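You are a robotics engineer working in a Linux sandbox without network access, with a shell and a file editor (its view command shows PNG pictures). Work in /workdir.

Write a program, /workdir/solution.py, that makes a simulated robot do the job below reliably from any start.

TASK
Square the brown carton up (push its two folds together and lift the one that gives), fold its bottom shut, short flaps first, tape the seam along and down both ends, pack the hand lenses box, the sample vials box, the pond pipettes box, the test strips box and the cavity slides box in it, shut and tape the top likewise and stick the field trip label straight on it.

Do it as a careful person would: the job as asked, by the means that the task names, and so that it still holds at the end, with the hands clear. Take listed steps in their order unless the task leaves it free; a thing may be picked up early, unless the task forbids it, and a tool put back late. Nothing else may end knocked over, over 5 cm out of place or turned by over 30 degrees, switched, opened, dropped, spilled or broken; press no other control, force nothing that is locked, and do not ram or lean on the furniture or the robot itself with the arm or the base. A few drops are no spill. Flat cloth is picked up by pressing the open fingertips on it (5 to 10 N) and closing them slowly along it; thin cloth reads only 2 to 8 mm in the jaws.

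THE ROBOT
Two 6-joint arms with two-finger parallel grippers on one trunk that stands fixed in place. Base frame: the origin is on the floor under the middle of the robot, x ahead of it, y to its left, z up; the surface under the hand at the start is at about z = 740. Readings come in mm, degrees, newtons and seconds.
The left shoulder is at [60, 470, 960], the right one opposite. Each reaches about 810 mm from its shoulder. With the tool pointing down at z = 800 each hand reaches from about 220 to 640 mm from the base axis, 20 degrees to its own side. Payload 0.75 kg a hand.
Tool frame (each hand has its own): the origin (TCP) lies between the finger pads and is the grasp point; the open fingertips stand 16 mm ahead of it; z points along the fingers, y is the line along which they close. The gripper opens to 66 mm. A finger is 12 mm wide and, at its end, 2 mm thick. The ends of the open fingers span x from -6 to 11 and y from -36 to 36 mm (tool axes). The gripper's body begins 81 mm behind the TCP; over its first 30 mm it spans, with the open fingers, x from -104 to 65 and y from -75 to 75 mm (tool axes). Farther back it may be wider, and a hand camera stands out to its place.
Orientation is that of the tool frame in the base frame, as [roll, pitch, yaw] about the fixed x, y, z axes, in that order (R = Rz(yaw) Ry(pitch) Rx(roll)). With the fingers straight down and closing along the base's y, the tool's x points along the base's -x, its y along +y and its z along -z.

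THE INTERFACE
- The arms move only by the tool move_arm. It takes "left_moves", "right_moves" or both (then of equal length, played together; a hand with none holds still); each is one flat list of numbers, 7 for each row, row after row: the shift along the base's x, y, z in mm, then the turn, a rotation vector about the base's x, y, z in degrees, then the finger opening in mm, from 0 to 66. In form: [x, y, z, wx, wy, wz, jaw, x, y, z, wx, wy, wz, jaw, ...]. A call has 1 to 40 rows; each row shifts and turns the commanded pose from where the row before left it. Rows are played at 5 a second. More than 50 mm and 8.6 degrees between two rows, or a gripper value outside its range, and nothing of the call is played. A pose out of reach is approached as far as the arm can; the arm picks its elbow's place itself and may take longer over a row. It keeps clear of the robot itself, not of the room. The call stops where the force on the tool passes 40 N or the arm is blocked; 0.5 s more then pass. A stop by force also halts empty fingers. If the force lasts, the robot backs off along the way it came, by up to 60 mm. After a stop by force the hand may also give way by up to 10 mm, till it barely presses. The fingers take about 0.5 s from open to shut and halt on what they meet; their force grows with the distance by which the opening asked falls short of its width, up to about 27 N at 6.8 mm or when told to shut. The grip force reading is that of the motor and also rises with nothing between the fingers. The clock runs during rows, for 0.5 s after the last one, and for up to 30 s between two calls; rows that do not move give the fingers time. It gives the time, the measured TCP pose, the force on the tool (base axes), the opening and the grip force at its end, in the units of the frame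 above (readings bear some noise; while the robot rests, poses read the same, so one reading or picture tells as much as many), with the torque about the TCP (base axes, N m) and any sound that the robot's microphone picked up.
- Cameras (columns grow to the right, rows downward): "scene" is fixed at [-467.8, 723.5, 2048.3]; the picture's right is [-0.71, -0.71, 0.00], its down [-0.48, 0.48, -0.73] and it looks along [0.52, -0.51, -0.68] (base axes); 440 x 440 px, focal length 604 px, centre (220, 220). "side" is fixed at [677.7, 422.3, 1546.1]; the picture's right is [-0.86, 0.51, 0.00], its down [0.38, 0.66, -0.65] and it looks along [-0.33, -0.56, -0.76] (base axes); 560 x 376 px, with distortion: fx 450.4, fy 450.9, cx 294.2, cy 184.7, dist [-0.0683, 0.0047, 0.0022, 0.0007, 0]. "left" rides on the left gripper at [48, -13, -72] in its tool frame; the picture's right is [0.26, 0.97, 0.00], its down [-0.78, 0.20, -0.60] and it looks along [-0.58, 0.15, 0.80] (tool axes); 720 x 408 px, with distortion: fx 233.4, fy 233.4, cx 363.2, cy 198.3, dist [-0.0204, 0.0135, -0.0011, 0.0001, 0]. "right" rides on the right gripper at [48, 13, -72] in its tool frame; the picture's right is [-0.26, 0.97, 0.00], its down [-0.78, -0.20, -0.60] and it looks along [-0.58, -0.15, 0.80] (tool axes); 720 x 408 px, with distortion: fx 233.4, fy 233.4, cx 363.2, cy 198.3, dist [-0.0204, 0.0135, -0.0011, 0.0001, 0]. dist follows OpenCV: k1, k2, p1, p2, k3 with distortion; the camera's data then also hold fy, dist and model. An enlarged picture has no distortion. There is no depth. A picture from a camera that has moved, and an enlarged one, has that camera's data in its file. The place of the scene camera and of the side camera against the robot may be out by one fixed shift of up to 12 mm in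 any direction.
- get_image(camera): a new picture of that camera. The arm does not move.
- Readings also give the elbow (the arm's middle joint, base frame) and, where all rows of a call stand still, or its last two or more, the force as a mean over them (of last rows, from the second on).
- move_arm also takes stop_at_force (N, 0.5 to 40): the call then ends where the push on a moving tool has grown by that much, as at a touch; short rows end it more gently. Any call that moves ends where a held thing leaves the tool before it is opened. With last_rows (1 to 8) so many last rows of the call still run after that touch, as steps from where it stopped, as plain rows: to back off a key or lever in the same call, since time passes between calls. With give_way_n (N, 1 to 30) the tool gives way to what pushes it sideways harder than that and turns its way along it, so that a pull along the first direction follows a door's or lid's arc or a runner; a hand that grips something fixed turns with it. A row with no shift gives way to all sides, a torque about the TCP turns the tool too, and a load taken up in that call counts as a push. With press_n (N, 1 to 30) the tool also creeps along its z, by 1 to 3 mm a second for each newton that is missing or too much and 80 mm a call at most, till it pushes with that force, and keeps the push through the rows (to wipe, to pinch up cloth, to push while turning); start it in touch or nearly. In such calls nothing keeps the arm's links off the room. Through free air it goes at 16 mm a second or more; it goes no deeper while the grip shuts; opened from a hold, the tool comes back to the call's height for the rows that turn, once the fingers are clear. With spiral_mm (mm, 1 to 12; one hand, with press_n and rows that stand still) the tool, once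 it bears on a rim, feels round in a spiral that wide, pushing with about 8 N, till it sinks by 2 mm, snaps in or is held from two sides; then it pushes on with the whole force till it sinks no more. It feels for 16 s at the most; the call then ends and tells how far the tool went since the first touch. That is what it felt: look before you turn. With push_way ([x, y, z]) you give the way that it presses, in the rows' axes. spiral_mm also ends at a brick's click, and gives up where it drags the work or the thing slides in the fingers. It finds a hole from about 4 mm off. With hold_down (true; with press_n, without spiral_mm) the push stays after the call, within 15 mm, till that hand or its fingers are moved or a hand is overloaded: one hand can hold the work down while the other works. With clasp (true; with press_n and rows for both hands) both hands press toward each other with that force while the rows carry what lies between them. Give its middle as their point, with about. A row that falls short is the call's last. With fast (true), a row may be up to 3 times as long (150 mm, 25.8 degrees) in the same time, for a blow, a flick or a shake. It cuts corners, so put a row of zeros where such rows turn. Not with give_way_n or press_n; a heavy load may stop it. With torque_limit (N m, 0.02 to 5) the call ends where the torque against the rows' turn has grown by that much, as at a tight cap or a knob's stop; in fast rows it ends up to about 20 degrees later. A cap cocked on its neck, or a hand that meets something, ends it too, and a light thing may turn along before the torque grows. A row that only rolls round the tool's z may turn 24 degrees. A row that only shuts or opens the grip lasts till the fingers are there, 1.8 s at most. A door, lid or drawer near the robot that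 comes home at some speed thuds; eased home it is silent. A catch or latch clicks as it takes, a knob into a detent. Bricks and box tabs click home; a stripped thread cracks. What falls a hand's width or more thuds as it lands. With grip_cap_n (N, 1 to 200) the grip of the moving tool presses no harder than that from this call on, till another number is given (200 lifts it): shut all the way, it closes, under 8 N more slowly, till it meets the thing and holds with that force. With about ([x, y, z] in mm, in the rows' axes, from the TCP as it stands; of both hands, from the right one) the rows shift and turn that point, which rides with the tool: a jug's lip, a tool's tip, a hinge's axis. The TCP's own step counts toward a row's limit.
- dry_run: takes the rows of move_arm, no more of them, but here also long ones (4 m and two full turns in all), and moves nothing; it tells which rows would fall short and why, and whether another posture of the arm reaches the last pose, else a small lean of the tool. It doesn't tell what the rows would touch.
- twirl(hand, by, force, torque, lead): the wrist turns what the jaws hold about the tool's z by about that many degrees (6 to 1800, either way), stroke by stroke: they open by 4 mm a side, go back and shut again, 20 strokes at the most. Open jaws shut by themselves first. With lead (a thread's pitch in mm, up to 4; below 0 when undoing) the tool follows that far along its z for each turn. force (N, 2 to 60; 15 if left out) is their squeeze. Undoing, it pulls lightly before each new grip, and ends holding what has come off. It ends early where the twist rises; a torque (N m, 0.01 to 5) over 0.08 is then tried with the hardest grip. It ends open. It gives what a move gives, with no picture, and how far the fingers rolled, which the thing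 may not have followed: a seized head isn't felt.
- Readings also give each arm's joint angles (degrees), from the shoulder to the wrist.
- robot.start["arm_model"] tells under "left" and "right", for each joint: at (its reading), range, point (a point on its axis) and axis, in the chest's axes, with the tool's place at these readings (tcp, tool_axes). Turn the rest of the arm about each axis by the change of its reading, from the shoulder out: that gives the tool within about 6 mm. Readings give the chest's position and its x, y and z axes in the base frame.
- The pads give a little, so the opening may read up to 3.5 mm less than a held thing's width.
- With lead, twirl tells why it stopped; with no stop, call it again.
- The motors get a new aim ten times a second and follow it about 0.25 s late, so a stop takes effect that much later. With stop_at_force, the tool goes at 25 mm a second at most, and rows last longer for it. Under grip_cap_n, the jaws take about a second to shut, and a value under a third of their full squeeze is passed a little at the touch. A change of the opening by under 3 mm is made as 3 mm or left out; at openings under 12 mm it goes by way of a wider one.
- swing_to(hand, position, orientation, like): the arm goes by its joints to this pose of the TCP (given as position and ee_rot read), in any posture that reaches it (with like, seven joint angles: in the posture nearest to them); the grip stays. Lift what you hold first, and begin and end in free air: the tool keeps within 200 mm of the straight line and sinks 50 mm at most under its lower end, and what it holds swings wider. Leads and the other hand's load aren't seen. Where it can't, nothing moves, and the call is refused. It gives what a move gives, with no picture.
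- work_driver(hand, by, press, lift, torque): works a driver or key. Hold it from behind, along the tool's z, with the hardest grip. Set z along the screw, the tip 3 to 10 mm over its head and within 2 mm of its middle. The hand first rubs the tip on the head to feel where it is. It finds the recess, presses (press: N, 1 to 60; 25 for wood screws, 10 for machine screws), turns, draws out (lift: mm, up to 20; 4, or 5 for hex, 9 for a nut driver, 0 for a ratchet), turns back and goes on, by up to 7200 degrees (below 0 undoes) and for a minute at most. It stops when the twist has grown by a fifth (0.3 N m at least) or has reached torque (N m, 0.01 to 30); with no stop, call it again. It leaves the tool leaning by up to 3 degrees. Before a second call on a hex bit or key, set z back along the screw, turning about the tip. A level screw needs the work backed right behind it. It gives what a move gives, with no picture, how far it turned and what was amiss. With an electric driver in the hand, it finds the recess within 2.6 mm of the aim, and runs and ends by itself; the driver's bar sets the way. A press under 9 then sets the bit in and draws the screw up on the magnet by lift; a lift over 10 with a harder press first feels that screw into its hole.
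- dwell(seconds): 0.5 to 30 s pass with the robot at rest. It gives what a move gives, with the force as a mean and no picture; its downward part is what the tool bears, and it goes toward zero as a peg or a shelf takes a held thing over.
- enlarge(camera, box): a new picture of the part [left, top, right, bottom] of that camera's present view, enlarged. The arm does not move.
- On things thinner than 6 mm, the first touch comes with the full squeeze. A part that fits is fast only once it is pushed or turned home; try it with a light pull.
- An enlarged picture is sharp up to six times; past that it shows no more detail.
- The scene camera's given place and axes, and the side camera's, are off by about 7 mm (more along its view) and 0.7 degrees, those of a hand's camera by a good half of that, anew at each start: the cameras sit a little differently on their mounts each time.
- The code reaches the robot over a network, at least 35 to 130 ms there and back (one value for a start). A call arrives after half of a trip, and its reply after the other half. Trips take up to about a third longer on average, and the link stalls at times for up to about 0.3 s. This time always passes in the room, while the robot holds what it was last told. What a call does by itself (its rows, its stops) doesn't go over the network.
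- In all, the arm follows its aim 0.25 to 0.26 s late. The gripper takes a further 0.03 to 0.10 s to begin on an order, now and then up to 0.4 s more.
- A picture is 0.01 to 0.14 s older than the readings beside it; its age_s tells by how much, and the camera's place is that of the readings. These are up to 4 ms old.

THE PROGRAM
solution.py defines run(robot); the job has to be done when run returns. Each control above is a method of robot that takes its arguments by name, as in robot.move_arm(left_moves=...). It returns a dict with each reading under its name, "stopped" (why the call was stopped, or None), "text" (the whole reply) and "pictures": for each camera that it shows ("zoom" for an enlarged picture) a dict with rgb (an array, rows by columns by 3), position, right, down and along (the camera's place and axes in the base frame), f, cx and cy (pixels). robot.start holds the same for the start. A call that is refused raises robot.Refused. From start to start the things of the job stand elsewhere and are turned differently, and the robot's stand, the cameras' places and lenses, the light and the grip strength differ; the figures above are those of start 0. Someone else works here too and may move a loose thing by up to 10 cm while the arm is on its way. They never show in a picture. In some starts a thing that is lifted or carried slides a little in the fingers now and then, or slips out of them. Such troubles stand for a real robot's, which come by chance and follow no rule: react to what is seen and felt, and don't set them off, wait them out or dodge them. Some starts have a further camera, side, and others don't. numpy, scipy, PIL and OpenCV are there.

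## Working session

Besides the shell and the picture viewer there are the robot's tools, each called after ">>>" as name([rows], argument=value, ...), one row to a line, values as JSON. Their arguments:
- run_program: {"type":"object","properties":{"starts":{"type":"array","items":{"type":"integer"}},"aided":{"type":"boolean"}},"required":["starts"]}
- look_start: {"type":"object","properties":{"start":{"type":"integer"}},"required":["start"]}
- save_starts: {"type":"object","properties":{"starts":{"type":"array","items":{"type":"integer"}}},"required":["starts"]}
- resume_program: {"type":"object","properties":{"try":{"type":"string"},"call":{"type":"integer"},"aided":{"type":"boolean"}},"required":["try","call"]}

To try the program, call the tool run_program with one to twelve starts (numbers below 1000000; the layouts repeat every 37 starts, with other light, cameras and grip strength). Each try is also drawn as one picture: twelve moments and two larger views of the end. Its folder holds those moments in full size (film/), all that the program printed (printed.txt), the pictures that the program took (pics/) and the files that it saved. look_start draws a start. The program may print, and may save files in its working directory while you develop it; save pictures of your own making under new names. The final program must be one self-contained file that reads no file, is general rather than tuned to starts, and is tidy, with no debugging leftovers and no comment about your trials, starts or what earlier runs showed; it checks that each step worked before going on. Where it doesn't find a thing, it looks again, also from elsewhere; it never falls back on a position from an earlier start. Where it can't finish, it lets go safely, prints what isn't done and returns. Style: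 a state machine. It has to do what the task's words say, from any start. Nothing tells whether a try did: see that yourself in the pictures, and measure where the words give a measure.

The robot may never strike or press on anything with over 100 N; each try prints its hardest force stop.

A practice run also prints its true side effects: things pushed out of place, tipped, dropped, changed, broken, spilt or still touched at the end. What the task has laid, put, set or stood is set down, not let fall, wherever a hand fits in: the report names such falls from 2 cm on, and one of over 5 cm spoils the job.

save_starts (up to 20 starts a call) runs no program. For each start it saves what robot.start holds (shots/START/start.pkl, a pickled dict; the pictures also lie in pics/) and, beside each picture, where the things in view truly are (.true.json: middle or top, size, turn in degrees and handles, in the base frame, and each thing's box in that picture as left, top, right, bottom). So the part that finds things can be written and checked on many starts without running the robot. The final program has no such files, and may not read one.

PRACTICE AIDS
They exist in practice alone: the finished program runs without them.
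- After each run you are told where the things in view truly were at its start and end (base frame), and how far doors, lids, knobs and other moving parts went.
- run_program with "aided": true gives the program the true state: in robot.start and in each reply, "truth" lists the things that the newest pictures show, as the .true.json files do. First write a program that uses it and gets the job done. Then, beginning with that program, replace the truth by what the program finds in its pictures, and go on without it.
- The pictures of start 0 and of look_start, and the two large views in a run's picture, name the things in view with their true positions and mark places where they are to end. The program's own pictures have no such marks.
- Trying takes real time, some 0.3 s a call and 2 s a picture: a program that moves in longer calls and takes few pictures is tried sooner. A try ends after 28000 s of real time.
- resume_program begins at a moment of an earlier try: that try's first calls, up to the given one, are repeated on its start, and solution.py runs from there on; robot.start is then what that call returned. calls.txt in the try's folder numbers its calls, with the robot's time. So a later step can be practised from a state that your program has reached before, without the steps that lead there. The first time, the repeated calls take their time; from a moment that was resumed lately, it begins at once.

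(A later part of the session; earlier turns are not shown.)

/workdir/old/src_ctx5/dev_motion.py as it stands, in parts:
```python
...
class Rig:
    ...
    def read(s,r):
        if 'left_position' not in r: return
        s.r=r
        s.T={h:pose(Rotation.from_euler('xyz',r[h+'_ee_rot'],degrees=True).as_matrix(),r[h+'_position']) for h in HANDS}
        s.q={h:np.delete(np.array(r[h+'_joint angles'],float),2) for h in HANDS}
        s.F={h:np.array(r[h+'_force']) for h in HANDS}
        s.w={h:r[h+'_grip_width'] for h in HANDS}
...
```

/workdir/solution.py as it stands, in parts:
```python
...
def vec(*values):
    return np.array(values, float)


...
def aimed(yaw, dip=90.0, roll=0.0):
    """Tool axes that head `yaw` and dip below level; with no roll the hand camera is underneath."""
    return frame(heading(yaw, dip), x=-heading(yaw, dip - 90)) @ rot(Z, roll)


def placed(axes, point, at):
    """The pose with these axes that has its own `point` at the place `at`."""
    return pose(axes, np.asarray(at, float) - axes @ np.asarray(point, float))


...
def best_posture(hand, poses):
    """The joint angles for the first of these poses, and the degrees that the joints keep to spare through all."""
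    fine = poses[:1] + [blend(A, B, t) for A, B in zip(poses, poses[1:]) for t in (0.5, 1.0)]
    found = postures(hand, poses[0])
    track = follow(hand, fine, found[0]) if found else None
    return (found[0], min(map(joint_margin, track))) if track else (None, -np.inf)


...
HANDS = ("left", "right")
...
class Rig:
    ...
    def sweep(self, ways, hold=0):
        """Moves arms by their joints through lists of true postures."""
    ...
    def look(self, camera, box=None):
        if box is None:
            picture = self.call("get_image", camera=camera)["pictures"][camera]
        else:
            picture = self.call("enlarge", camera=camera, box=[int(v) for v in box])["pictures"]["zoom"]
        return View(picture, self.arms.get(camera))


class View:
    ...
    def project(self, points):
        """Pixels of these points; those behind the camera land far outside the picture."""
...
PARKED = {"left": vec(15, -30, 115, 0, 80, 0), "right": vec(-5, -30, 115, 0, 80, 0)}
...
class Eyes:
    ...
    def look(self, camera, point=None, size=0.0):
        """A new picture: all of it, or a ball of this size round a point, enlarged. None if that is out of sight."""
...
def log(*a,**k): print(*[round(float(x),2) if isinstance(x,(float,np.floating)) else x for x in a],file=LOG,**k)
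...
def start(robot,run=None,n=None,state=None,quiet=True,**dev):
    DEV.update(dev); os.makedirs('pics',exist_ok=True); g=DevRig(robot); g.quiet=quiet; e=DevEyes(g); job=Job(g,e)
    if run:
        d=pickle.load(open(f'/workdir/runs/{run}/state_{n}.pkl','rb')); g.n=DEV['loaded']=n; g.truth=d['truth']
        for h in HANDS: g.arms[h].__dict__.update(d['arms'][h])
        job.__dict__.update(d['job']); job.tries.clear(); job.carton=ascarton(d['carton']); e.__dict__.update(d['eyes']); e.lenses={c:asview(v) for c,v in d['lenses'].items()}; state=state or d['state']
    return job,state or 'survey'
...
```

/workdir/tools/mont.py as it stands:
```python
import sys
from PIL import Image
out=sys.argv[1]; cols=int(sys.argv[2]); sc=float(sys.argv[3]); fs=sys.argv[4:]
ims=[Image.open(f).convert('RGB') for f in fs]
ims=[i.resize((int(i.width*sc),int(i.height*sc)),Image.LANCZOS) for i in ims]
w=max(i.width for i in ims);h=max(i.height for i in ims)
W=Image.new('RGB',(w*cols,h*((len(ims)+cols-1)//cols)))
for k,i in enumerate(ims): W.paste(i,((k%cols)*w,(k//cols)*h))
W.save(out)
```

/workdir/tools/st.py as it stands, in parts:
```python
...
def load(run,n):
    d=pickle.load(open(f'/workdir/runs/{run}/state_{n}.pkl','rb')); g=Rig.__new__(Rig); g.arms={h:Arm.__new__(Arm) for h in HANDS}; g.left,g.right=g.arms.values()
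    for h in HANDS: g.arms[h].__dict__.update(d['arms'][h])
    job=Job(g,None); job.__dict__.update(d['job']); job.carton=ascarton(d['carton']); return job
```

```bash
cd /workdir; cat src/eyes.py; cat src/dev.py
```

```text
ANYWHERE = {"carton": ((150, -450), (640, 100)), "box": ((170, -420), (760, 480)),
            "gun": ((220, -780), (620, -330)), "label": ((400, -300), (800, 200))}


def round_about(point, reach=150):
    return np.asarray(point[:2]) - reach, np.asarray(point[:2]) + reach


class Eyes:
    """Finds the things in the pictures that were last taken. A finder gives None for what does not show."""

    def __init__(self, rig):
        self.rig, self.seen, self.casts, self.fixes = rig, [], {}, {}
        self.lenses = {camera: View(picture, rig.arms.get(camera)) for camera, picture in rig.robot.start["pictures"].items()}

    def look(self, camera, point=None, size=0.0):
        """A new picture: all of it, or a ball of this size round a point, enlarged. None if that is out of sight."""
        lens, box = self.lenses[camera], None
        if camera in HANDS:
            arm = self.rig.arms[camera]
            lens.read_joints = arm.read_joints
            lens.correct(arm.offsets, arm.mount)
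        if point is not None:
            middle, radius = lens.project(point), max(size / 2 * lens.f / np.linalg.norm(point - lens.eye), 30)
            box = np.clip([*(middle - radius), *(middle + radius)], 0, (lens.width, lens.height) * 2)
            if min(box[2:] - box[:2]) < min(radius * 0.6, 100):
                return None
        view = self.rig.look(camera, None if camera in HANDS and (point is None or radius > 90) else box)
        view.cast, view.place = self.casts.get(camera, view.cast), self.fixes.get(camera, HERE) @ view.place
        return view

    def glance(self, point, size, keep=False):
        """New pictures of a ball from all cameras whose places are known."""
        views = [self.look(camera, point, size) for camera in (*HANDS, *self.fixes)]
        self.seen = self.seen * keep + [view for view in views if view]

    def calibrate_hands(self):
        misses = calibrate(self.rig, self.seen)
        log("   cal", len(misses), np.median(misses), np.mean(misses < 1))  # dev
        if np.mean(misses < 1.0) < 0.6:
            raise Trouble("the hand cameras' pictures do not agree")
        for hand in HANDS:
            self.casts[hand] = colour_cast([view for view in self.seen if view.hand == hand])
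        for view in self.seen:
            view.cast, view.paints = self.casts[view.hand], {}

    def calibrate_fixed(self, parts, points):
        """Finds the true places of the fixed cameras from known things, which lie round these points."""
        for camera, lens in self.lenses.items():
            views = [] if camera in HANDS else [view for point in points for view in [self.look(camera, point, 560)] if view]
            if not views:
                continue
            self.casts[camera] = colour_cast(views)
            for view in views:
                view.cast, view.doubt = self.casts[camera], 0.1

            def error(numbers):
                return pose(from_rotvec(numbers[:3] / 20), lens.eye + numbers[3:]) @ pose(None, -lens.eye)

            def shape(numbers):
                return [(name, moved(own, error(numbers)), moved(hiding, error(numbers))) for name, own, hiding in parts]

            fit = Fit(views, shape, np.zeros(6), (14, 14, 14, 10, 10, 10), 55.0)
            log("   fixed", camera, fit.numbers, fit.hits, round(fit.share, 2), fit.doubts)  # dev
            if fit.hits > 150 and fit.share > 0.4:
                self.fixes[camera] = inverse(error(fit.numbers))

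    def mat(self, carton):
        at, _ = search(self.seen, [("mat", MAT, MAT_TOP, 1.0)], [0], (100, -600), (760, 300))
        fit = fit_level(self.seen, [("mat", MAT_TOP, [])], level(*at, MAT - 0.5), (30, 30, 1, 0.3), 30, panel_blocks(carton))
        log("   mat", fit.numbers, fit.hits, round(fit.share, 2), fit.doubts)  # dev
        return fit.pose if fit.hits > 60 and fit.doubts[0] < 3 else None

    def first_good(self, fits, hits, share, doubt):
        """The first of these fits that has met enough of its outline to be sure of its place."""
        for fit in fits:
            self.last = fit  # dev
            if fit.hits >= hits and fit.share >= share and fit.doubts[:3].max() <= doubt:
                return fit
        return None

    def carton(self, guess, anywhere=False, opening=4.0, flaps=8.0, doubt=1.6):
        """The carton near the guess; opening and flaps tell by how many degrees those may be out."""
        flaps *= guess.stance != "lying"
        how = dict(opening=opening * (guess.opening > 10 or opening > 10), flaps=np.full(4, flaps))

        def refined(fit):
            other = likeliest_flaps(self.seen, fit.carton) if flaps > 20 else fit.carton
            return fit if other is fit.carton else max(fit, fit_carton(self.seen, other, **how), key=lambda fit: fit.score)

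        def fits():
            if not anywhere:
                yield refined(fit_carton(self.seen, guess, **how))
            yaws = np.arange(-150, -29, 5) if anywhere else guess.yaw + np.arange(-40, 41, 5)
            region = ANYWHERE["carton"] if anywhere else round_about((guess.x, guess.y))
            yield refined(fit_carton(self.seen, search_carton(self.seen, guess, *region, yaws), 32.0, **how))

        fit = self.first_good(fits(), 40, 0.55, doubt)
        return fit and fit.carton

    def box(self, name, guess, hiding):
        def fits():
            if guess is not None:
                yield fit_box(self.seen, name, guess, hiding, trust=3.0)
            taken = list(hiding)
            for region in ([] if guess is None else [round_about(guess[:2, 3])]) + [ANYWHERE["box"]] * 3:
                T = search_box(self.seen, name, *region, taken)
                yield fit_box(self.seen, name, T, hiding)
                taken.append(block(T, -BOXES[name] / 2, BOXES[name] / 2))

        fit = self.first_good(fits(), 25, 0.55, 2.5)
        return fit and fit.pose

    def level_thing(self, kind, guess):
        """The gun or the label as it lies."""
        looks, seek, spread = {"gun": (GUN_LOOKS, search_gun, 1.0), "label": (LABEL_LOOKS, search_label, 1.5)}[kind]

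        def fits():
            if guess is not None:
                yield fit_level(self.seen, looks, guess, (20, 20, 15, spread))
            yield fit_level(self.seen, looks, seek(self.seen, *ANYWHERE[kind]), (20, 20, 15, spread))

        fit = self.first_good(fits(), 40, 0.33 if kind == "label" else 0.4, 2.0)
        return fit and (level(*fit.numbers) if kind == "label" else fit.pose)

    def gun_in_hand(self, guess, unsure=False):
        """The numbers of how the gun hangs in the right jaws."""
        tool = self.rig.right.pose
        self.glance(apply(tool, (20, 0, 100)), 380)
        starts = [np.add(guess, (by, 0, 0, 0, 0)) for by in ((0, -10, 10, -22) if unsure else (0,))]
        spread = (12, 4, 2, 6, 3) if unsure else (3, 4, 1, 3, 1.5)
        fits = [fit_gun_in_hand(self.seen, tool, start, spread, 20.0 if unsure else 12.0) for start in starts]
        fit = self.first_good(sorted(fits, key=lambda fit: -fit.hits), 40, 0.35, 2.5)
        return fit and fit.numbers

    def box_in_hand(self, hand, name, held):
        """The tool's pose in the frame of the box that it holds."""
        view = self.look(hand)
        self.seen = [view]
        fit = self.first_good([fit_box_in_hand(self.seen, name, view.tool @ inverse(held))], 15, 0.5, 6.0)
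        return fit and inverse(fit.pose) @ view.tool

    def label_in_hand(self, hand, pinch):
        """The tool's pose in the frame of the label that it holds."""
        tool = self.rig.arms[hand].pose
        fit = self.first_good([fit_label_in_hand([view for view in self.seen if view.hand != hand], tool @ inverse(pinch))],
                              25, 0.22, 3.0)
        return fit and inverse(fit.pose) @ tool

    def label_at(self, L):
        """The label, if it lies flat near L."""
        fit = self.first_good([fit_level(self.seen, LABEL_LOOKS, L, (12, 12, 8, 1.0))], 40, 0.36, 2.0)
        return fit and fit.pose

    def bare_places(self, carton):
        """Which parts of the seam show no tape."""
        B, end, top = carton.rim, LONG / 2 + CARD + 0.5, CARD / 2 + 0.5
        solid = [block(B, (1.5 - end, -SHORT / 2 - 3, -WALL), (end - 1.5, SHORT / 2 + 3, top - 1))]
        steps = np.linspace(-1, 1, 5)[:, None]
        stretches = [("the seam", vec(u, 0, top) + 8 * steps * X) for u in range(-90, 91, 10)]
        stretches += [(f"the {hand} wall", vec(SIDE[hand] * end, 0, z) + 4 * steps * Z) for hand in HANDS for z in (-14, -24, -34)]
        shown = [max(band_shows(view, apply(B, points), B[:3, 1], solid) for view in self.seen) for _, points in stretches]
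        log("   tape", *[round(100 * v) for v in shown])  # dev
        return sorted({name for (name, _), share in zip(stretches, shown) if share < 0.075})

    def box_shows(self, name, T):
        """Whether the top of a box is seen at T."""
        top = [(x, y, 1) for x in np.linspace(-0.8, 0.8, 9) for y in (-0.3, 0.1, 0.5, 0.8)]
        shares = [cover([view], name, apply(T, BOXES[name] / 2 * top)) for view in self.seen]
        log("   shows", name, *[np.sum(share * weight) / max(weight.sum(), 6) for share, weight in shares])  # dev
        return any(np.sum(share * weight) > 0.4 * max(weight.sum(), 6) for share, weight in shares)


import os,pickle,time,json,sys
np.set_printoptions(precision=1,suppress=True,linewidth=220)
LOG=open('log.txt','w',buffering=1); DEV={}
def log(*a,**k): print(*[round(float(x),2) if isinstance(x,(float,np.floating)) else x for x in a],file=LOG,**k)
def things(r):
    t=r['truth']
    if isinstance(t,dict): t=t['things']
    return {x['name'].replace('brown carton ',''):x for x in t}
class DevRig(Rig):
    quiet=True
    def __init__(s,robot):
        robot.start.setdefault('pictures',{}); super().__init__(robot); s.n=0; s.truth=things(robot.start) if robot.start.get('truth') else {}; s.fresh={}; s.reply={}
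    def call(s,name,**k):
        s.n+=1; r=super().call(name,**k); s.reply=r
        if name=='move_arm': s.fresh={}
        if r.get('truth'): s.truth.update(things(r)); s.fresh.update(things(r))
        if name=='move_arm':
            hs=[h for h in HANDS if h+'_moves' in k]
            extra=[f'{a}={v}' for a,v in r.items() if not (a=='heard' and DEV.get('trace')) and not a.startswith(('left_','right_','chest','text','time_s','pictures','stopped','truth')) and 'joints allow' not in a and 'stops so far' not in a]
            if not s.quiet or r['stopped'] or extra: log(s.n,'t%.0f'%r['time_s'],*[f"{h[0]} p{a.pose[:3,3]} e{a.pose[:3,3]-a.goal[:3,3]} F{a.force.round()} w{a.width}" for h in hs for a in [s.arms[h]]],r['stopped'] or '',*extra)
        return r
def flat(v): return {k:x for k,x in v.__dict__.items() if k!='paints'}
def asview(d):
    v=View.__new__(View); v.__dict__.update(cast=np.zeros(2),doubt=.8 if d.get("hand") else 1.5); v.__dict__.update(d); v.paints={}; return v
def ascarton(d):
    if d is None: return None
    c=Carton.__new__(Carton); c.__dict__.update(d); return c
def true_carton(T,guess):
    from scipy.optimize import least_squares
    fl={e:[T.get(f'{k} {e} flap',{}).get('now',a) for k,a in zip(SIDES,guess.flaps[e])] for e in ('bottom','top')}
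    op=[T[k+' wall']['now'] if k!='back' else 180-T[k+' wall']['now'] for k in SIDES[1:] if k+' wall' in T]
    c=guess.but(opening=np.mean(op) if op else guess.opening,**fl)
    def miss(p):
        r=[]
        for k,(W,lo,hi) in c.but(x=p[0],y=p[1],yaw=p[2]).panels().items():
            n='brown carton' if k=='front' else k+' wall' if isinstance(k,str) else f'{k[0]} {k[1]} flap'
            if n in T: r.append(apply(W,(np.array(lo)+hi)/2)-T[n]['centre'])
        return np.ravel(r)
    if len(miss([0,0,0]))<6: return None,0
    f=least_squares(miss,[c.x,c.y,c.yaw]); return c.but(x=f.x[0],y=f.x[1],yaw=f.x[2]),np.abs(f.fun).max()
class DevEyes(Eyes):
    gauge=np.eye(4)
    def look(s,camera,point=None,size=0.):
        v=super().look(camera,point,size)
        if v: v.n=s.rig.n; v.cam=camera; pickle.dump(flat(v),open(f'pics/v{v.n:04d}.pkl','wb'))
        return v
    def T(s):
        G=s.gauge; out={}
        for k,t in s.rig.fresh.items():
            t=dict(t); out[k]=t
            if 'centre' in t: t['centre']=apply(G,t['centre'])
            if 'yaw' in t: t['yaw']+=yaw_of(G)
            if 'handles' in t: t['handles']=apply(G,t['handles'])
        return out
    def q(s,kind,*a):
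        f=s.last; pickle.dump((kind,a,[v.n for v in s.seen],s.T()),open(f'pics/q{s.rig.n:04d}_{len(os.listdir("pics"))}.pkl','wb'))
        return f'#{s.rig.n} '+''.join(v.cam[:2] if not v.hand else v.cam[0].upper() for v in s.seen[-6:])+f' {f.hits} {f.share:.2f} d{f.doubts[:3].max():.1f}'
    def carton(s,guess,**k):
        c=super().carton(guess,**k); tag=s.q('carton',dict(guess.__dict__),k); t,res=true_carton(s.T(),c or guess); F=lambda c:np.round(list(c.upper.values())).astype(int)
        log('   C',tag,*([c.stance[:2],vec(c.x,c.y,c.yaw,c.opening),F(c)] if c else ['NONE']),*(['| err',vec(c.x-t.x,c.y-t.y,c.yaw-t.yaw,c.opening-t.opening),F(t)] if c and t else ['| true',vec(t.x,t.y,t.yaw,t.opening),F(t)] if t else []),'res %.0f'%res if res>5 else '')
        return c
    def lv(s,name,T,tag,per):
        t=s.T().get(name) or (s.rig.truth.get(name) if s.gauge is DevEyes.gauge else None)
        if t and T is not None: s.pairs=getattr(s,'pairs',[])+[(vec(*t['centre']),T[:3,3])]
        log('   '+name[:12],tag,'NONE' if T is None else vec(*T[:3,3],yaw_of(T)),*(['| err',vec(*(T[:3,3]-t['centre']),wrap(yaw_of(T)-t['yaw'],per)),'tilt %s'%t['tilt'] if t.get('tilt') else ''] if t and T is not None else ['| true',t['centre'],t['yaw'],t.get('tilt')] if t else []))
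        return T
    def box(s,name,guess,hiding):
        T=super().box(name,guess,hiding); return s.lv(name+' box',T,s.q('box',name,guess,hiding),180)
    def level_thing(s,kind,guess):
        T=super().level_thing(kind,guess); return s.lv({'gun':'red tape gun','label':'field trip label'}[kind],T,s.q(kind,guess),360)
    def calibrate_fixed(s,parts,points):
        if getattr(s,'pairs',None):
            a,b=(np.array(x)[:,:2] for x in zip(*s.pairs)); A,B=a-a.mean(0),b-b.mean(0); R=rot(Z,np.degrees(np.arctan2((A[:,0]*B[:,1]-A[:,1]*B[:,0]).sum(),(A*B).sum())))
            s.gauge=pose(R,np.append(b.mean(0)-R[:2,:2]@a.mean(0),0)); log('   gauge',yaw_of(s.gauge),apply(s.gauge,(350,-160,0))-(350,-160,0))
        pickle.dump((parts,points),open('pics/parts.pkl','wb')); super().calibrate_fixed(parts,points)
    def true_gun(s):
        t=s.T().get('red tape gun')
        if not t: return None
        I=inverse(s.rig.right.pose); c=apply(I,t['centre']); d=c-apply(I,t['handles'][0])
        sw=np.degrees(np.arctan2(d[0],d[2])); p=np.degrees(np.arcsin(d[1]/np.linalg.norm(d)))-10.4
        return sw,p,pose(gun_in_hand(sw,p)[:3,:3],c)
    def gun_in_hand(s,guess,unsure=False):
        n=super().gun_in_hand(guess,unsure); tag=s.q('hang',guess,unsure,s.rig.right.pose); t=s.true_gun()
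        log('   hang',tag,n,*(['| true',vec(*t[:2]),'roller err',apply(gun_in_hand(*n),GUN_ROLLER)-apply(t[2],GUN_ROLLER)] if t and n is not None else [])); return n
    def box_in_hand(s,hand,name,held):
        H=super().box_in_hand(hand,name,held); tag=s.q('held',hand,name,held,s.rig.arms[hand].pose); t=s.T().get(name+' box'); P=s.rig.arms[hand].pose
        log('   held',tag,'NONE' if H is None else vec(*apply(held@inverse(H),(0,0,0)),*rotvec((held@inverse(H))[:3,:3])),*(['| true',apply(held@inverse(P),t['centre']),t.get('tilt')] if t else [])); return H
    def label_in_hand(s,hand,pinch):
        H=super().label_in_hand(hand,pinch); log('   label held',s.q('lheld',hand,pinch,s.rig.arms[hand].pose),s.last.numbers); return H
    def label_at(s,L):
        T=super().label_at(L); return s.lv('field trip label',T,s.q('lat',L),360)
    def bare_places(s,c):
        s.q('tape',dict(c.__dict__)); return super().bare_places(c)
def side(job,P,size):
    e=job.eyes; return next(filter(None,(e.look(c,np.array(P,float),size) for c in ('side','scene') if c in e.lenses)),None)
def peek(job,size=400,always=False):
    if (DEV.get('peek') or always) and job.carton:
        side(job,job.carton.pose[:3,3]+30*Z,size); T=job.eyes.T(); ab=lambda k:''.join(w[0].upper() if w!='bottom' else 'b' for w in k.split()[:2]).replace('T','t').replace('W','w')
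        log('   PEEK',job.rig.n,' '.join(f"{ab(k)}={v['now']:.0f}" for k,v in sorted(T.items()) if 'now' in v),*[f"{k[:4]}{apply(inverse(job.carton.rim),T[k+' box']['centre'])}t{T[k+' box']['tilt']}" for k in job.packed if k+' box' in T])
def trace_gun(job,stop,B):
    if DEV.get('trace'):
        a=job.rig.right; side(job,B[:3,3],700); c,res=true_carton(job.eyes.T(),job.carton); side(job,apply(a.pose,(20,0,140)),330); t=job.eyes.true_gun(); I=inverse(c.rim if c and res<6 else B)
        log('   roll',job.rig.n,*[round(float(x),1) for x in stop],'w',a.width,'e',I[:3,:3]@(apply(a.pose@job.hold,GUN_ROLLER)-apply(a.goal@job.hold,GUN_ROLLER)),*(['true',vec(*t[:2]),apply(I@a.pose@t[2],GUN_ROLLER)] if t else []),*(['C',vec(*apply(inverse(B),c.rim[:3,3])[:2],c.yaw-yaw_of(B),c.opening),'%.0f'%res] if c else []),*job.rig.sounds[DEV.get('heard',0):]); DEV['heard']=len(job.rig.sounds)
def peek_box(job,hand,name,pick):
    if DEV.get('box'):
        a=job.rig.arms[hand]; job.eyes.look(hand); side(job,pick[:3,3],120); t=job.eyes.T().get(name+' box',{})
        log('   BOX',job.rig.n,'w',a.width,'e',a.pose[:3,3]-pick[:3,3],'F',a.force,'q',a.joints,*(['in tool',apply(inverse(a.pose),t['centre']),t['yaw'],t['tilt']] if t else []))
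def peek_label(job,hand):
    if DEV.get('label',1):
        a=job.rig.arms[hand]; side(job,apply(a.pose,(0,0,40)),230); t=job.eyes.T().get('field trip label',{})
        log('   LABEL',job.rig.n,'w',a.width,'tip',apply(a.pose,FINGERTIP),'e',a.pose[:3,3]-a.goal[:3,3],*([t['centre'],'yaw %.0f'%t['yaw'],'tilt',t['tilt'],t['foot_top_z']] if t else []),*job.rig.sounds); job.rig.sounds.clear()
class Stop(BaseException): pass
def failed(job,state,trouble):
    log('!! TROUBLE',state,job.rig.n,trouble); peek(job,560,True)
    if DEV.get('halt') is not None and sum(job.tries.values())>=DEV['halt']: raise Stop
def mark(job,state):
    g,e=job.rig,job.eyes; log('==',state,g.n,'t%.0f'%g.reply.get('time_s',0))
    if g.n==DEV.get('loaded'): return
    pickle.dump(dict(arms={h:dict(a.__dict__) for h,a in g.arms.items()},n=g.n,truth=g.truth,state=state,job={k:v for k,v in job.__dict__.items() if k not in('rig','eyes','carton')},carton=job.carton and dict(job.carton.__dict__),
        eyes=dict(casts=e.casts,fixes=e.fixes,gauge=e.gauge),lenses={c:{**flat(v),'rgb':None} for c,v in e.lenses.items()}),open(f'state_{g.n}.pkl','wb'))
    if state==DEV.get('stop'): raise Stop
def start(robot,run=None,n=None,state=None,quiet=True,**dev):
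    DEV.update(dev); os.makedirs('pics',exist_ok=True); g=DevRig(robot); g.quiet=quiet; e=DevEyes(g); job=Job(g,e)
    if run:
        d=pickle.load(open(f'/workdir/runs/{run}/state_{n}.pkl','rb')); g.n=DEV['loaded']=n; g.truth=d['truth']
        for h in HANDS: g.arms[h].__dict__.update(d['arms'][h])
        job.__dict__.update(d['job']); job.tries.clear(); job.carton=ascarton(d['carton']); e.__dict__.update(d['eyes']); e.lenses={c:asview(v) for c,v in d['lenses'].items()}; state=state or d['state']
    return job,state or 'survey'
def play(job,state):
    try: job.run(state)
    except Stop: pass
```

```bash
cd /workdir; cat src/kin.py; cat tmp/w1.py; cat tools/st.py tools/mk.sh tools/lg.sh
```

```text
import numpy as np
from scipy.spatial.transform import Rotation

X, Y, Z = np.eye(3)
SIDE = {"left": -1.0, "right": 1.0}
SHOULDER = {"left": np.array([60.0, 470.0, 960.0]), "right": np.array([60.0, -470.0, 960.0])}
UPPER_ARM, FOREARM, HAND = np.array([59.55, 0.0, 300.0]), 300.0, 199.8
JOINT_LOW = np.array([-175.0, -104.0, 2.0, -175.0, -105.0, -175.0])
JOINT_HIGH = np.array([175.0, 70.0, 178.0, 175.0, 126.0, 175.0])


def vec(*values):
    return np.array(values, float)


def unit(v):
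    return np.asarray(v, float) / np.linalg.norm(v)


def rot(axis, degrees):
    return from_rotvec(unit(axis) * degrees)


def rotvec(matrix):
    return np.degrees(Rotation.from_matrix(matrix).as_rotvec())


def from_rotvec(degrees):
    return cv2.Rodrigues(np.radians(np.asarray(degrees, float)))[0]


def pose(matrix=None, position=(0, 0, 0)):
    T = np.eye(4)
    if matrix is not None:
        T[:3, :3] = matrix
    T[:3, 3] = position
    return T


def apply(T, points):
    return np.asarray(points, float) @ T[:3, :3].T + T[:3, 3]


def inverse(T):
    return pose(T[:3, :3].T, -T[:3, :3].T @ T[:3, 3])


def frame(z, x=None, y=None):
    """Axes with the given z and with x (or y) as near as can be to the given one."""
    z = unit(z)
    if x is None:
        x = np.cross(y, z)
    x = unit(x - z * np.dot(x, z))
    return np.column_stack([x, np.cross(z, x), z])


def heading(yaw, dip=0.0):
    a, d = np.radians(yaw), np.radians(dip)
    return vec(np.cos(a) * np.cos(d), np.sin(a) * np.cos(d), -np.sin(d))


def wrap(degrees, period=360.0):
    return (degrees + period / 2) % period - period / 2


def forward(hand, q):
    """Tool pose, elbow and wrist for six joint angles."""
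    s = SIDE[hand]
    R = rot(Z, s * q[0]) @ rot(Y, q[1])
    elbow = SHOULDER[hand] + R @ UPPER_ARM
    R = R @ rot(Y, q[2])
    wrist = elbow + R[:, 2] * FOREARM
    R = R @ rot(Z, s * q[3]) @ rot(Y, q[4]) @ rot(Z, s * q[5])
    return pose(R, wrist + R[:, 2] * HAND), elbow, wrist


def postures(hand, T):
    """The joint angles, elbow up, that give this tool pose, whatever the joints' ranges."""
    s = SIDE[hand]
    w = T[:3, 3] - T[:3, 2] * HAND - SHOULDER[hand]
    upper, span = np.linalg.norm(UPPER_ARM), np.linalg.norm(w)
    c = (span ** 2 - upper ** 2 - FOREARM ** 2) / (2 * upper * FOREARM)
    if abs(c) >= 1:
        return []
    bend = np.arccos(c)
    offset = np.arctan2(UPPER_ARM[0], UPPER_ARM[2])
    lean = np.arctan2(np.hypot(w[0], w[1]), w[2]) - np.arctan2(FOREARM * np.sin(bend), upper + FOREARM * c)
    q0, q1, q2 = np.degrees([np.arctan2(w[1], w[0]), lean - offset, bend + offset])
    M = (rot(Z, q0) @ rot(Y, q1 + q2)).T @ T[:3, :3]
    found = []
    for k in (1, -1):
        q4 = np.degrees(np.arctan2(k * np.hypot(M[0, 2], M[1, 2]), M[2, 2]))
        q3 = np.degrees(np.arctan2(k * M[1, 2], k * M[0, 2]))
        q5 = np.degrees(np.arctan2(k * M[2, 1], -k * M[2, 0]))
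        found.append(vec(s * q0, q1, q2, s * q3, q4, s * q5))
    return found


def joint_margin(q):
    return min(np.min(q - JOINT_LOW), np.min(JOINT_HIGH - q), q[2] - 26.0, q[4] - 6.0)


def nearest_posture(hand, T, like):
    """The joint angles for T that go on from the angles `like`, or None if T is too far."""
    found = [like + wrap(q - like) for q in postures(hand, T)]
    return min(found, key=lambda q: np.abs(q - like).sum()) if found else None


def blend(A, B, t):
    turn = from_rotvec(rotvec(B[:3, :3] @ A[:3, :3].T) * t)
    return pose(turn @ A[:3, :3], A[:3, 3] * (1 - t) + B[:3, 3] * t)


def gap(A, B):
    """Distance (mm) and angle (degrees) between two poses."""
    return np.linalg.norm(B[:3, 3] - A[:3, 3]), np.linalg.norm(rotvec(B[:3, :3] @ A[:3, :3].T))


def shifted(T, by):
    return pose(T[:3, :3], T[:3, 3] + by)


def aimed(yaw, dip=90.0, roll=0.0):
    """Tool axes that head `yaw` and dip below level; with no roll the hand camera is underneath."""
    return frame(heading(yaw, dip), x=-heading(yaw, dip - 90)) @ rot(Z, roll)


def placed(axes, point, at):
    """The pose with these axes that has its own `point` at the place `at`."""
    return pose(axes, np.asarray(at, float) - axes @ np.asarray(point, float))


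def yaw_of(T):
    return np.degrees(np.arctan2(T[1, 0], T[0, 0]))


def bearing(hand, point):
    """The heading from a shoulder to a point."""
    x, y = point[:2] - SHOULDER[hand][:2]
    return np.degrees(np.arctan2(y, x))


def follow(hand, poses, q):
    """Joint angles through a list of poses, going on from q; None if one is too far."""
    track = []
    for T in poses:
        q = nearest_posture(hand, T, q)
        if q is None:
            return None
        track.append(q)
    return track


def best_posture(hand, poses):
    """The joint angles for the first of these poses, and the degrees that the joints keep to spare through all."""
    fine = poses[:1] + [blend(A, B, t) for A, B in zip(poses, poses[1:]) for t in (0.5, 1.0)]
    found = postures(hand, poses[0])
    track = follow(hand, fine, found[0]) if found else None
    return (found[0], min(map(joint_margin, track))) if track else (None, -np.inf)


def sag(hand, q):
    """How far each joint hangs below its command under the arm's own weight (degrees)."""
    T, elbow, wrist = forward(hand, q)
    s, top = SIDE[hand], SHOULDER[hand]
    across, forearm = rot(Z, s * q[0])[:, 1], unit(wrist - elbow)
    masses = [(0.8, top + 0.7 * (elbow - top)), (0.73, elbow + 187 * forearm), (0.67, wrist + 82 * T[:3, 2])]

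    def torque(axis, point, first):
        return sum(axis @ np.cross(at - point, -0.00981 * mass * Z) for mass, at in masses[first:])

    pitch = rot(forearm, s * q[3]) @ across
    return vec(0, 0.13 * torque(across, top, 0), 0.14 * torque(across, elbow, 1),
               0.7 * torque(s * forearm, wrist, 2), 0.2 * torque(pitch, wrist, 2), 0)


GIVE = vec(0.72, 0.21, 0.18, 0.7, 0.3, 1.0)


def loaded(hand, T, *pushes):
    """The pose to command so that the soft arm stands at T while it exerts these forces, each at its point."""
    found = postures(hand, T)
    if not found:
        return T
    q = found[0]
    nudged = [forward(hand, q + d)[0] @ inverse(T) for d in np.eye(6) * 0.01]
    torques = sum(np.array([np.dot(apply(N, point) - point, force) for N in nudged]) for force, point in pushes)
    return forward(hand, q + GIVE * np.degrees(torques) / 10)[0]
exec(open('/workdir/tools/st.py').read())
for run,n in (('101_start24',149),):
    j=load(run,n); B=j.carton.rim; a=j.rig.right; start=j.carton.upper['left']
    q,sp=best_posture('right',[on_flap_top(B, start, 120)] + [on_flap_top(B, x) for x in (start, 55)])
    blocks=j.things()+arm_blocks('left',j.rig.left.joints,j.rig.left.width); on=hand_skin(66)
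    way=[a.goal_joints]+find_way('right',a.goal_joints,q,on,blocks); print(np.array(way))
    for u,v in zip(way,way[1:]):
        for x in np.linspace(u,v,13):
            T,el,wr=forward('right',x); ua=SHOULDER['right']+np.linspace(0,1,8)[:,None]*(el-SHOULDER['right'])
            print(T[:3,3],T[:3,2]*10,round(clearance(apply(T,on),j.carton.blocks())),round(clearance(apply(forearm('right',x),FOREARM_SKIN),j.carton.blocks())))
# load(RUN,n) -> job with a fake rig in that state (no robot)
exec(open('/workdir/tools/lib.py').read())
class _R: pass
def load(run,n):
    d=pickle.load(open(f'/workdir/runs/{run}/state_{n}.pkl','rb')); g=Rig.__new__(Rig); g.arms={h:Arm.__new__(Arm) for h in HANDS}; g.left,g.right=g.arms.values()
    for h in HANDS: g.arms[h].__dict__.update(d['arms'][h])
    job=Job(g,None); job.__dict__.update(d['job']); job.carton=ascarton(d['carton']); return job
#!/bin/bash
# build dev solution.py: mk.sh 'python args for start()'  or  mk.sh exp/X.py
cd /workdir/src; cat head.py kin.py rig.py view.py room.py model.py moves.py sight.py shapes.py eyes.py worker.py job.py dev.py > ../solution.py; cd ..
if [ -f "$1" ]; then cat "$1" >> solution.py; else printf 'def run(robot):\n    play(*start(robot,%s))\n' "$1" >> solution.py; fi
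python3 -c "import ast;ast.parse(open('solution.py').read())"; python3 -m pyflakes solution.py 2>/dev/null | grep undefined
#!/bin/bash
# lg.sh RUN a b : log lines between call numbers a and b (states), without box lines
awk -v a=${2:-0} -v b=${3:-99999} '/^==/{n=$3} n>=a && n<=b' /workdir/runs/$1/log.txt | grep -v "^   \(hand l\|sample\|pond\|test s\|cavity\|held\|pick\|put\|shows\|fixed\|gauge\)" | sed 's/np.float64//g; s/  */ /g; s/\[ /[/g; s/(the readings are.*//' | cut -c1-${W:-170}
```

```bash
cd /workdir; ls exp tools runs | head -250 | tr '\n' ' '; python3 - <<'EOF'
import json,glob
t=json.load(open(glob.glob('/workdir/shots/0/pics/*scene.true.json')[0]))
th=t['things'] if isinstance(t,dict) else t
print(t.keys() if isinstance(t,dict) else '')
for x in th: print(x)
EOF
```

```text
exp: cal.py clasp.py e1.py e10.py e11.py e12.py e13.py e14.py e15.py e16.py e17.py e18.py e19.py e2.py e20.py e21.py e22.py e23.py e24.py e25.py e26.py e27.py e28.py e29.py e3.py e30.py e31.py e32.py e33.py e34.py e35.py e36.py e37.py e4.py e5.py e6.py e7.py e8.py e9.py f1.py f10.py f11.py f12.py f13.py f14.py g1.py gun.py l1.py survey.py t1.py  runs: 003_start1 004_start7 005_start0 006_start2 007_start24 008_start24 008_start8 009_start8 010_start8 011_start8 012_start8 013_start8 014_start8 015_start8 016_start8 017_start8 018_start8 019_start8 020_start8 021_start8 022_start8 023_start8 024_start8 025_start8 026_start8 027_start8 028_start8 029_start8 030_start8 031_start8 032_start8 033_start8 034_start8 035_start8 036_start8 037_start8 038_start8 039_start8 040_start8 041_start8 042_start8 043_start8 044_start8 045_start8 046_start8 047_start8 048_start8 049_start8 050_start8 051_start8 052_start8 053_start8 054_start8 055_start8 056_start28 057_start8 058_start8 059_start8 060_start8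 061_start8 062_start8 063_start8 064_start8 065_start8 066_start8 067_start8 068_start8 069_start8 070_start8 071_start8 072_start8 073_start8 074_start8 075_start8 076_start8 077_start8 078_start8 079_start8 080_start8 081_start8 082_start18 082_start21 082_start24 082_start8 083_start8 084_start8 085_start8 086_start8 087_start8 088_start8 089_start8 090_start8 091_start8 092_start21 092_start8 093_start8 094_start11 094_start20 094_start8 095_start11 096_start11 097_start11 098_start16 098_start24 098_start3 098_start30 099_start24 100_start24 101_start16 101_start24 101_start3 101_start5 102_start3 103_start3  tools: calba.py caldirect.py calfit.py calmodel.py ed.py ends.sh fake.py fakes.sh final.sh last.sh lay.py lg.sh lib.py mk.sh mont.py off.py orth.py plan.py req.py st.py summ.py tape.py tape2.py vs.py dict_keys(['time_s', 'things'])
{'name': 'brown carton', 'centre': [408.0, -200.0, 743.0], 'size': [210.0, 91.0, 4.0], 'yaw': -93.0, 'tilt': 0, 'foot_top_z': [741.0, 745.0]}
{'name': 'hand lenses box', 'centre': [578.0, 86.0, 756.0], 'size': [86.0, 52.0, 32.0], 'yaw': 77.0, 'tilt': 0, 'foot_top_z': [740.0, 772.0], 'box': [111, 252, 132, 273]}
{'name': 'brown carton inside', 'top': [368.0, -198.0, 815.0], 'size': [198.0, 128.0], 'yaw': -93.0}
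{'name': 'sample vials box', 'centre': [413.0, 18.0, 757.0], 'size': [80.0, 54.0, 34.0], 'yaw': 75.0, 'tilt': 0, 'foot_top_z': [740.0, 774.0], 'box': [171, 266, 202, 297]}
{'name': 'pond pipettes box', 'centre': [253.0, 156.0, 754.0], 'size': [104.0, 38.0, 28.0], 'yaw': 160.0, 'tilt': 0, 'foot_top_z': [740.0, 768.0], 'box': [172, 325, 199, 361]}
{'name': 'test strips box', 'centre': [377.0, 168.0, 753.0], 'size': [78.0, 40.0, 26.0], 'yaw': 95.0, 'tilt': 0, 'foot_top_z': [740.0, 766.0], 'box': [148, 305, 168, 335]}
{'name': 'cavity slides box', 'centre': [273.0, 33.0, 751.0], 'size': [82.0, 32.0, 22.0], 'yaw': 64.0, 'tilt': 0, 'foot_top_z': [740.0, 762.0], 'box': [200, 304, 233, 325]}
{'name': 'field trip label', 'centre': [548.0, -128.0, 815.0], 'size': [64.0, 100.0, 0.0], 'yaw': -90.0, 'tilt': 0, 'foot_top_z': [814.0, 816.0], 'box': [179, 209, 210, 232]}
{'name': 'brown carton back wall', 'centre': [401.0, -340.0, 752.0], 'moves': 'turns', 'axis': [-1.0, 0.05, 0.0], 'pivot': [395.0, -445.0, 750.0], 'now': 178.0, 'shut_open': [90.0, 0.0], 'box': [238, 201, 308, 248]}
{'name': 'brown carton back top flap', 'centre': [482.0, -344.0, 752.0], 'handles': [[509.0, -346.0, 752.0]], 'moves': 'turns', 'axis': [0.05, 1.0, 0.0], 'pivot': [446.0, -342.0, 752.0], 'now': 0.0, 'shut_open': [90.0, 0.0], 'box': [224, 191, 286, 231]}
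{'name': 'brown carton front top flap', 'centre': [489.0, -204.0, 743.0], 'handles': [[516.0, -206.0, 743.0]], 'moves': 'turns', 'axis': [-0.05, -1.0, 0.0], 'pivot': [453.0, -203.0, 743.0], 'now': 0.0, 'shut_open': [90.0, 0.0], 'box': [189, 221, 238, 255]}
{'name': 'brown carton left wall', 'centre': [410.0, -165.0, 750.0], 'moves': 'turns', 'axis': [-1.0, 0.05, 0.0], 'pivot': [406.0, -235.0, 750.0], 'now': 2.0, 'shut_open': [90.0, 0.0], 'box': [204, 232, 259, 272]}
{'name': 'brown carton left top flap', 'centre': [487.0, -169.0, 750.0], 'handles': [[514.0, -171.0, 750.0]], 'moves': 'turns', 'axis': [0.05, 1.0, -0.03], 'pivot': [451.0, -167.0, 750.0], 'now': 0.0, 'shut_open': [90.0, 0.0], 'box': [190, 221, 239, 255]}
{'name': 'brown carton back bottom flap', 'centre': [319.0, -336.0, 752.0], 'handles': [[290.0, -368.0, 752.0]], 'moves': 'turns', 'axis': [-0.05, -1.0, 0.0], 'pivot': [355.0, -338.0, 752.0], 'now': 0.0, 'shut_open': [90.0, 0.0], 'box': [261, 216, 324, 260]}
{'name': 'brown carton front bottom flap', 'centre': [327.0, -196.0, 743.0], 'handles': [[301.0, -161.0, 743.0]], 'moves': 'turns', 'axis': [0.05, 1.0, 0.0], 'pivot': [362.0, -198.0, 743.0], 'now': 0.0, 'shut_open': [90.0, 0.0], 'box': [226, 248, 292, 287]}
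{'name': 'brown carton left bottom flap', 'centre': [332.0, -161.0, 750.0], 'handles': [[304.0, -182.0, 750.0]], 'moves': 'turns', 'axis': [-0.05, -1.0, 0.03], 'pivot': [368.0, -163.0, 750.0], 'now': 0.0, 'shut_open': [90.0, 0.0], 'box': [224, 247, 275, 285]}
```

```bash
cd /workdir; python3 - <<'EOF'
import pickle,glob
fs=sorted(glob.glob('runs/098_start30/state_*.pkl'),key=lambda f:int(f.split('_')[-1][:-4]))
exec(open('/workdir/tools/st.py').read())
d=pickle.load(open(fs[-1],'rb'))
for k,v in d['truth'].items():
    if 'flap' not in k and 'box' not in k and 'wall' not in k: print(k,v)
EOF
ls runs/098_start30 runs/098_start30/film; ls pics old tmp | head -120 | tr '\n' ' '
```

```text
brown carton {'name': 'brown carton', 'centre': [416.0, -151.0, 789.0], 'size': [210.0, 91.0, 4.0], 'yaw': -90.0, 'tilt': 90, 'foot_top_z': [743.0, 834.0]}
inside {'name': 'brown carton inside', 'top': [344.0, -150.0, 749.0], 'size': [198.0, 128.0], 'yaw': -90.0}
field trip label {'name': 'field trip label', 'centre': [377.0, -147.0, 837.0], 'size': [64.0, 100.0, 0.0], 'yaw': -1.0, 'tilt': 0, 'foot_top_z': [836.0, 838.0]}
red tape gun {'name': 'red tape gun', 'centre': [452.0, -531.0, 769.0], 'size': [307.0, 125.0, 58.0], 'yaw': 13.0, 'tilt': 0, 'foot_top_z': [740.0, 798.0], 'handles': [[365.0, -569.0, 769.0]]}
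carton leaflet {'name': 'carton leaflet', 'centre': [743.0, -387.0, 873.0], 'size': [420.0, 193.0, 265.0], 'yaw': -89.0, 'tilt': 0, 'foot_top_z': [740.0, 1005.0]}
label feeder {'name': 'label feeder', 'centre': [656.0, -82.0, 777.0], 'size': [120.0, 118.0, 75.0], 'yaw': -111.0, 'tilt': 0, 'foot_top_z': [740.0, 815.0]}
runs/098_start30:
calls.txt
film
film.png
log.txt
pics
printed.txt
solution.py
state_0.pkl
state_105.pkl
state_129.pkl
state_145.pkl
state_160.pkl
state_185.pkl
state_198.pkl
state_212.pkl
state_216.pkl
state_231.pkl
state_260.pkl
state_268.pkl
state_278.pkl
state_297.pkl
state_323.pkl
state_352.pkl
state_368.pkl
state_38.pkl
state_389.pkl
state_430.pkl
state_472.pkl
state_515.pkl
state_556.pkl
state_557.pkl
state_582.pkl
state_593.pkl
state_604.pkl
state_608.pkl
state_623.pkl
state_651.pkl
state_659.pkl
state_669.pkl
state_695.pkl
state_712.pkl
state_734.pkl
state_95.pkl

runs/098_start30/film:
00_0s.png
01_45s.png
02_87s.png
03_130s.png
04_183s.png
05_255s.png
06_324s.png
07_461s.png
08_634s.png
09_789s.png
10_927s.png
11_1039s.png
old: src_ctx5  pics:  tmp: a.png b.png b1.py b2.py b3.py c1.py c2.py c3.py c4.py col.py crop.py edge.py f.py f1.txt f2.txt g1.py g2.py guns.pkl j.py q1.py q2.py q3.py q4.py q5.py q6.py q7.py q8.py q9.py sites.py t.py t1.py v1.py v2.py v3.py v4.py w1.py 
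```

View /workdir/start0/pics/000_scene.png

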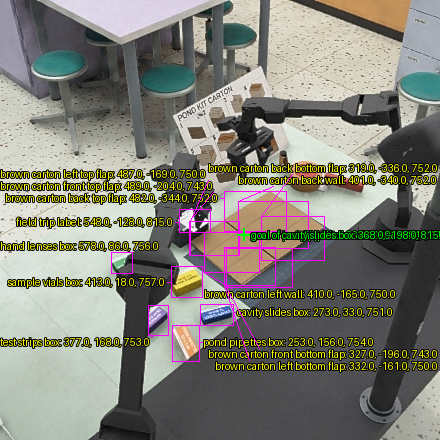

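```bash
cd /workdir; cp solution.py tmp/last_solution.py; cat > exp/p1.py <<'EOF'
def run(robot):
    job,state=start(robot); g=job.rig
    g.sweep({h:[PARKED[h]] for h in HANDS})
    P=vec(743,-387,873)
    T=placed(aimed(0,25),(-40,0,230),P+vec(0,0,0))
    for yaw,dip,far in ((10,30,220),(10,40,260),(10,50,260)):
        T=placed(aimed(yaw,dip),(-100,0,far),P)
        q,sp=best_posture('right',[T]); log(q,sp,T[:3,3])
        if sp>0:
            g.sweep({'right':[q]},hold=1); r=robot.get_image(camera='right'); 
            v=job.eyes.look('right'); m=v.project(P); log(m)
            for dx in (-75,75):
                b=np.clip([m[0]+dx-85,m[1]-110,m[0]+dx+85,m[1]+110],0,[720,408,720,408])
                robot.enlarge(camera='right',box=[int(x) for x in b])
            break
    v=job.eyes.look('scene',P,480)
EOF
tools/mk.sh exp/p1.py; grep -n "^def run" solution.py
```

```text
2495:def run(robot):
```

>>> run_program(starts=[30], aided=true)

```text
start 30: the program ran to its end; ended at 11 s after 7 calls; force stops 0; side effects: none; picture: runs/104_start30/film.png
truly, at the start (base frame, mm): brown carton middle [357.0, -175.0, 743.0], turned -87.0 degrees; hand lenses box middle [272.0, 85.0, 756.0], turned -9.0 degrees; brown carton inside top [318.0, -177.0, 815.0], turned -87.0 degrees; sample vials box middle [627.0, 67.0, 757.0], turned 126.0 degrees; pond pipettes box middle [300.0, 239.0, 754.0], turned -38.0 degrees; test strips box middle [539.0, 254.0, 753.0], turned -17.0 degrees; cavity slides box middle [485.0, 101.0, 751.0], turned 116.0 degrees; field trip label middle [625.0, -70.0, 815.0], turned -111.0 degrees; brown carton left bottom flap middle [278.0, -144.0, 750.0], turned to 0.0 degrees (shut 90.0, open 0.0); brown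 carton front bottom flap middle [276.0, -179.0, 743.0], turned to 0.0 degrees (shut 90.0, open 0.0); brown carton left wall middle [355.0, -140.0, 750.0], turned to 2.0 degrees (shut 90.0, open 0.0); brown carton left top flap middle [433.0, -135.0, 750.0], turned to 0.0 degrees (shut 90.0, open 0.0); brown carton back bottom flap middle [284.0, -319.0, 752.0], turned to 0.0 degrees (shut 90.0, open 0.0); brown carton front top flap middle [439.0, -170.0, 743.0], turned to 0.0 degrees (shut 90.0, open 0.0); brown carton back wall middle [365.0, -314.0, 752.0], turned to 178.0 degrees (shut 90.0, open 0.0); brown carton back top flap middle [447.0, -310.0, 752.0], turned to 0.0 degrees (shut 90.0, open 0.0)
truly, at the end (base frame, mm): brown carton middle [357.0, -175.0, 743.0], turned -87.0 degrees; hand lenses box middle [272.0, 85.0, 756.0], turned -9.0 degrees; brown carton inside top [318.0, -177.0, 815.0], turned -87.0 degrees; sample vials box middle [627.0, 67.0, 757.0], turned 126.0 degrees; pond pipettes box middle [300.0, 239.0, 754.0], turned -38.0 degrees; test strips box middle [539.0, 254.0, 753.0], turned -17.0 degrees; cavity slides box middle [485.0, 101.0, 751.0], turned 116.0 degrees; field trip label middle [625.0, -70.0, 815.0], turned -111.0 degrees; red tape gun middle [454.0, -528.0, 769.0], turned 13.0 degrees; brown carton right top flap middle [445.0, -345.0, 746.0], turned to -0.0 degrees (shut 90.0, open 0.0); brown carton back top flap middle [447.0, -310.0, 752.0], turned to 0.0 degrees (shut 90.0, open 0.0); carton leaflet middle [736.0, -388.0, 873.0], turned -91.0 degrees; brown carton back wall middle [365.0, -314.0, 752.0], turned to 178.0 degrees (shut 90.0, open 0.0); brown carton back bottom flap middle [284.0, -319.0, 752.0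], turned to 0.0 degrees (shut 90.0, open 0.0); brown carton front top flap middle [439.0, -170.0, 743.0], turned to 0.0 degrees (shut 90.0, open 0.0); brown carton left top flap middle [433.0, -135.0, 750.0], turned to 0.0 degrees (shut 90.0, open 0.0)
truly, parts that move: brown carton left bottom flap turns from 90 (shut) to 0 (open) degrees: 0 at the start, 0 to 0 on the way, 0 at the end; brown carton front bottom flap turns from 90 (shut) to 0 (open) degrees: 0 at the start, 0 to 0 on the way, 0 at the end; brown carton left wall turns from 90 (shut) to 0 (open) degrees: 2 at the start, 2 to 2 on the way, 2 at the end; brown carton left top flap turns from 90 (shut) to 0 (open) degrees: 0 at the start, 0 to 0 on the way, 0 at the end; brown carton back bottom flap turns from 90 (shut) to 0 (open) degrees: 0 at the start, 0 to 0 on the way, 0 at the end; brown carton front top flap turns from 90 (shut) to 0 (open) degrees: 0 at the start, 0 to 0 on the way, 0 at the end; brown carton back wall turns from 90 (shut) to 0 (open) degrees: 178 at the start, 178 to 178 on the way, 178 at the end; brown carton back top flap turns from 90 (shut) to 0 (open) degrees: 0 at the start, 0 to 0 on the way, 0 at the end
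```

```bash
cd /workdir; cat runs/104_start30/log.txt; ls runs/104_start30/pics; python3 tools/mont.py tmp/a.png 2 1 runs/104_start30/pics/*zoom*.png 2>&1 | tail -1
```

```text
[   2.3    9.7  136.5  165.1   26.8 -170.5] 4.48 [ 506.1 -428.8  896.4]
[380.6 161. ]
000_left.json
000_left.png
000_right.json
000_right.png
000_scene.json
000_scene.png
000_side.json
000_side.png
004_right.json
004_right.png
005_right.json
005_right.png
006_zoom.json
006_zoom.png
007_zoom.json
007_zoom.png
008_zoom.json
008_zoom.png
v0003.pkl
v0004.pkl
```

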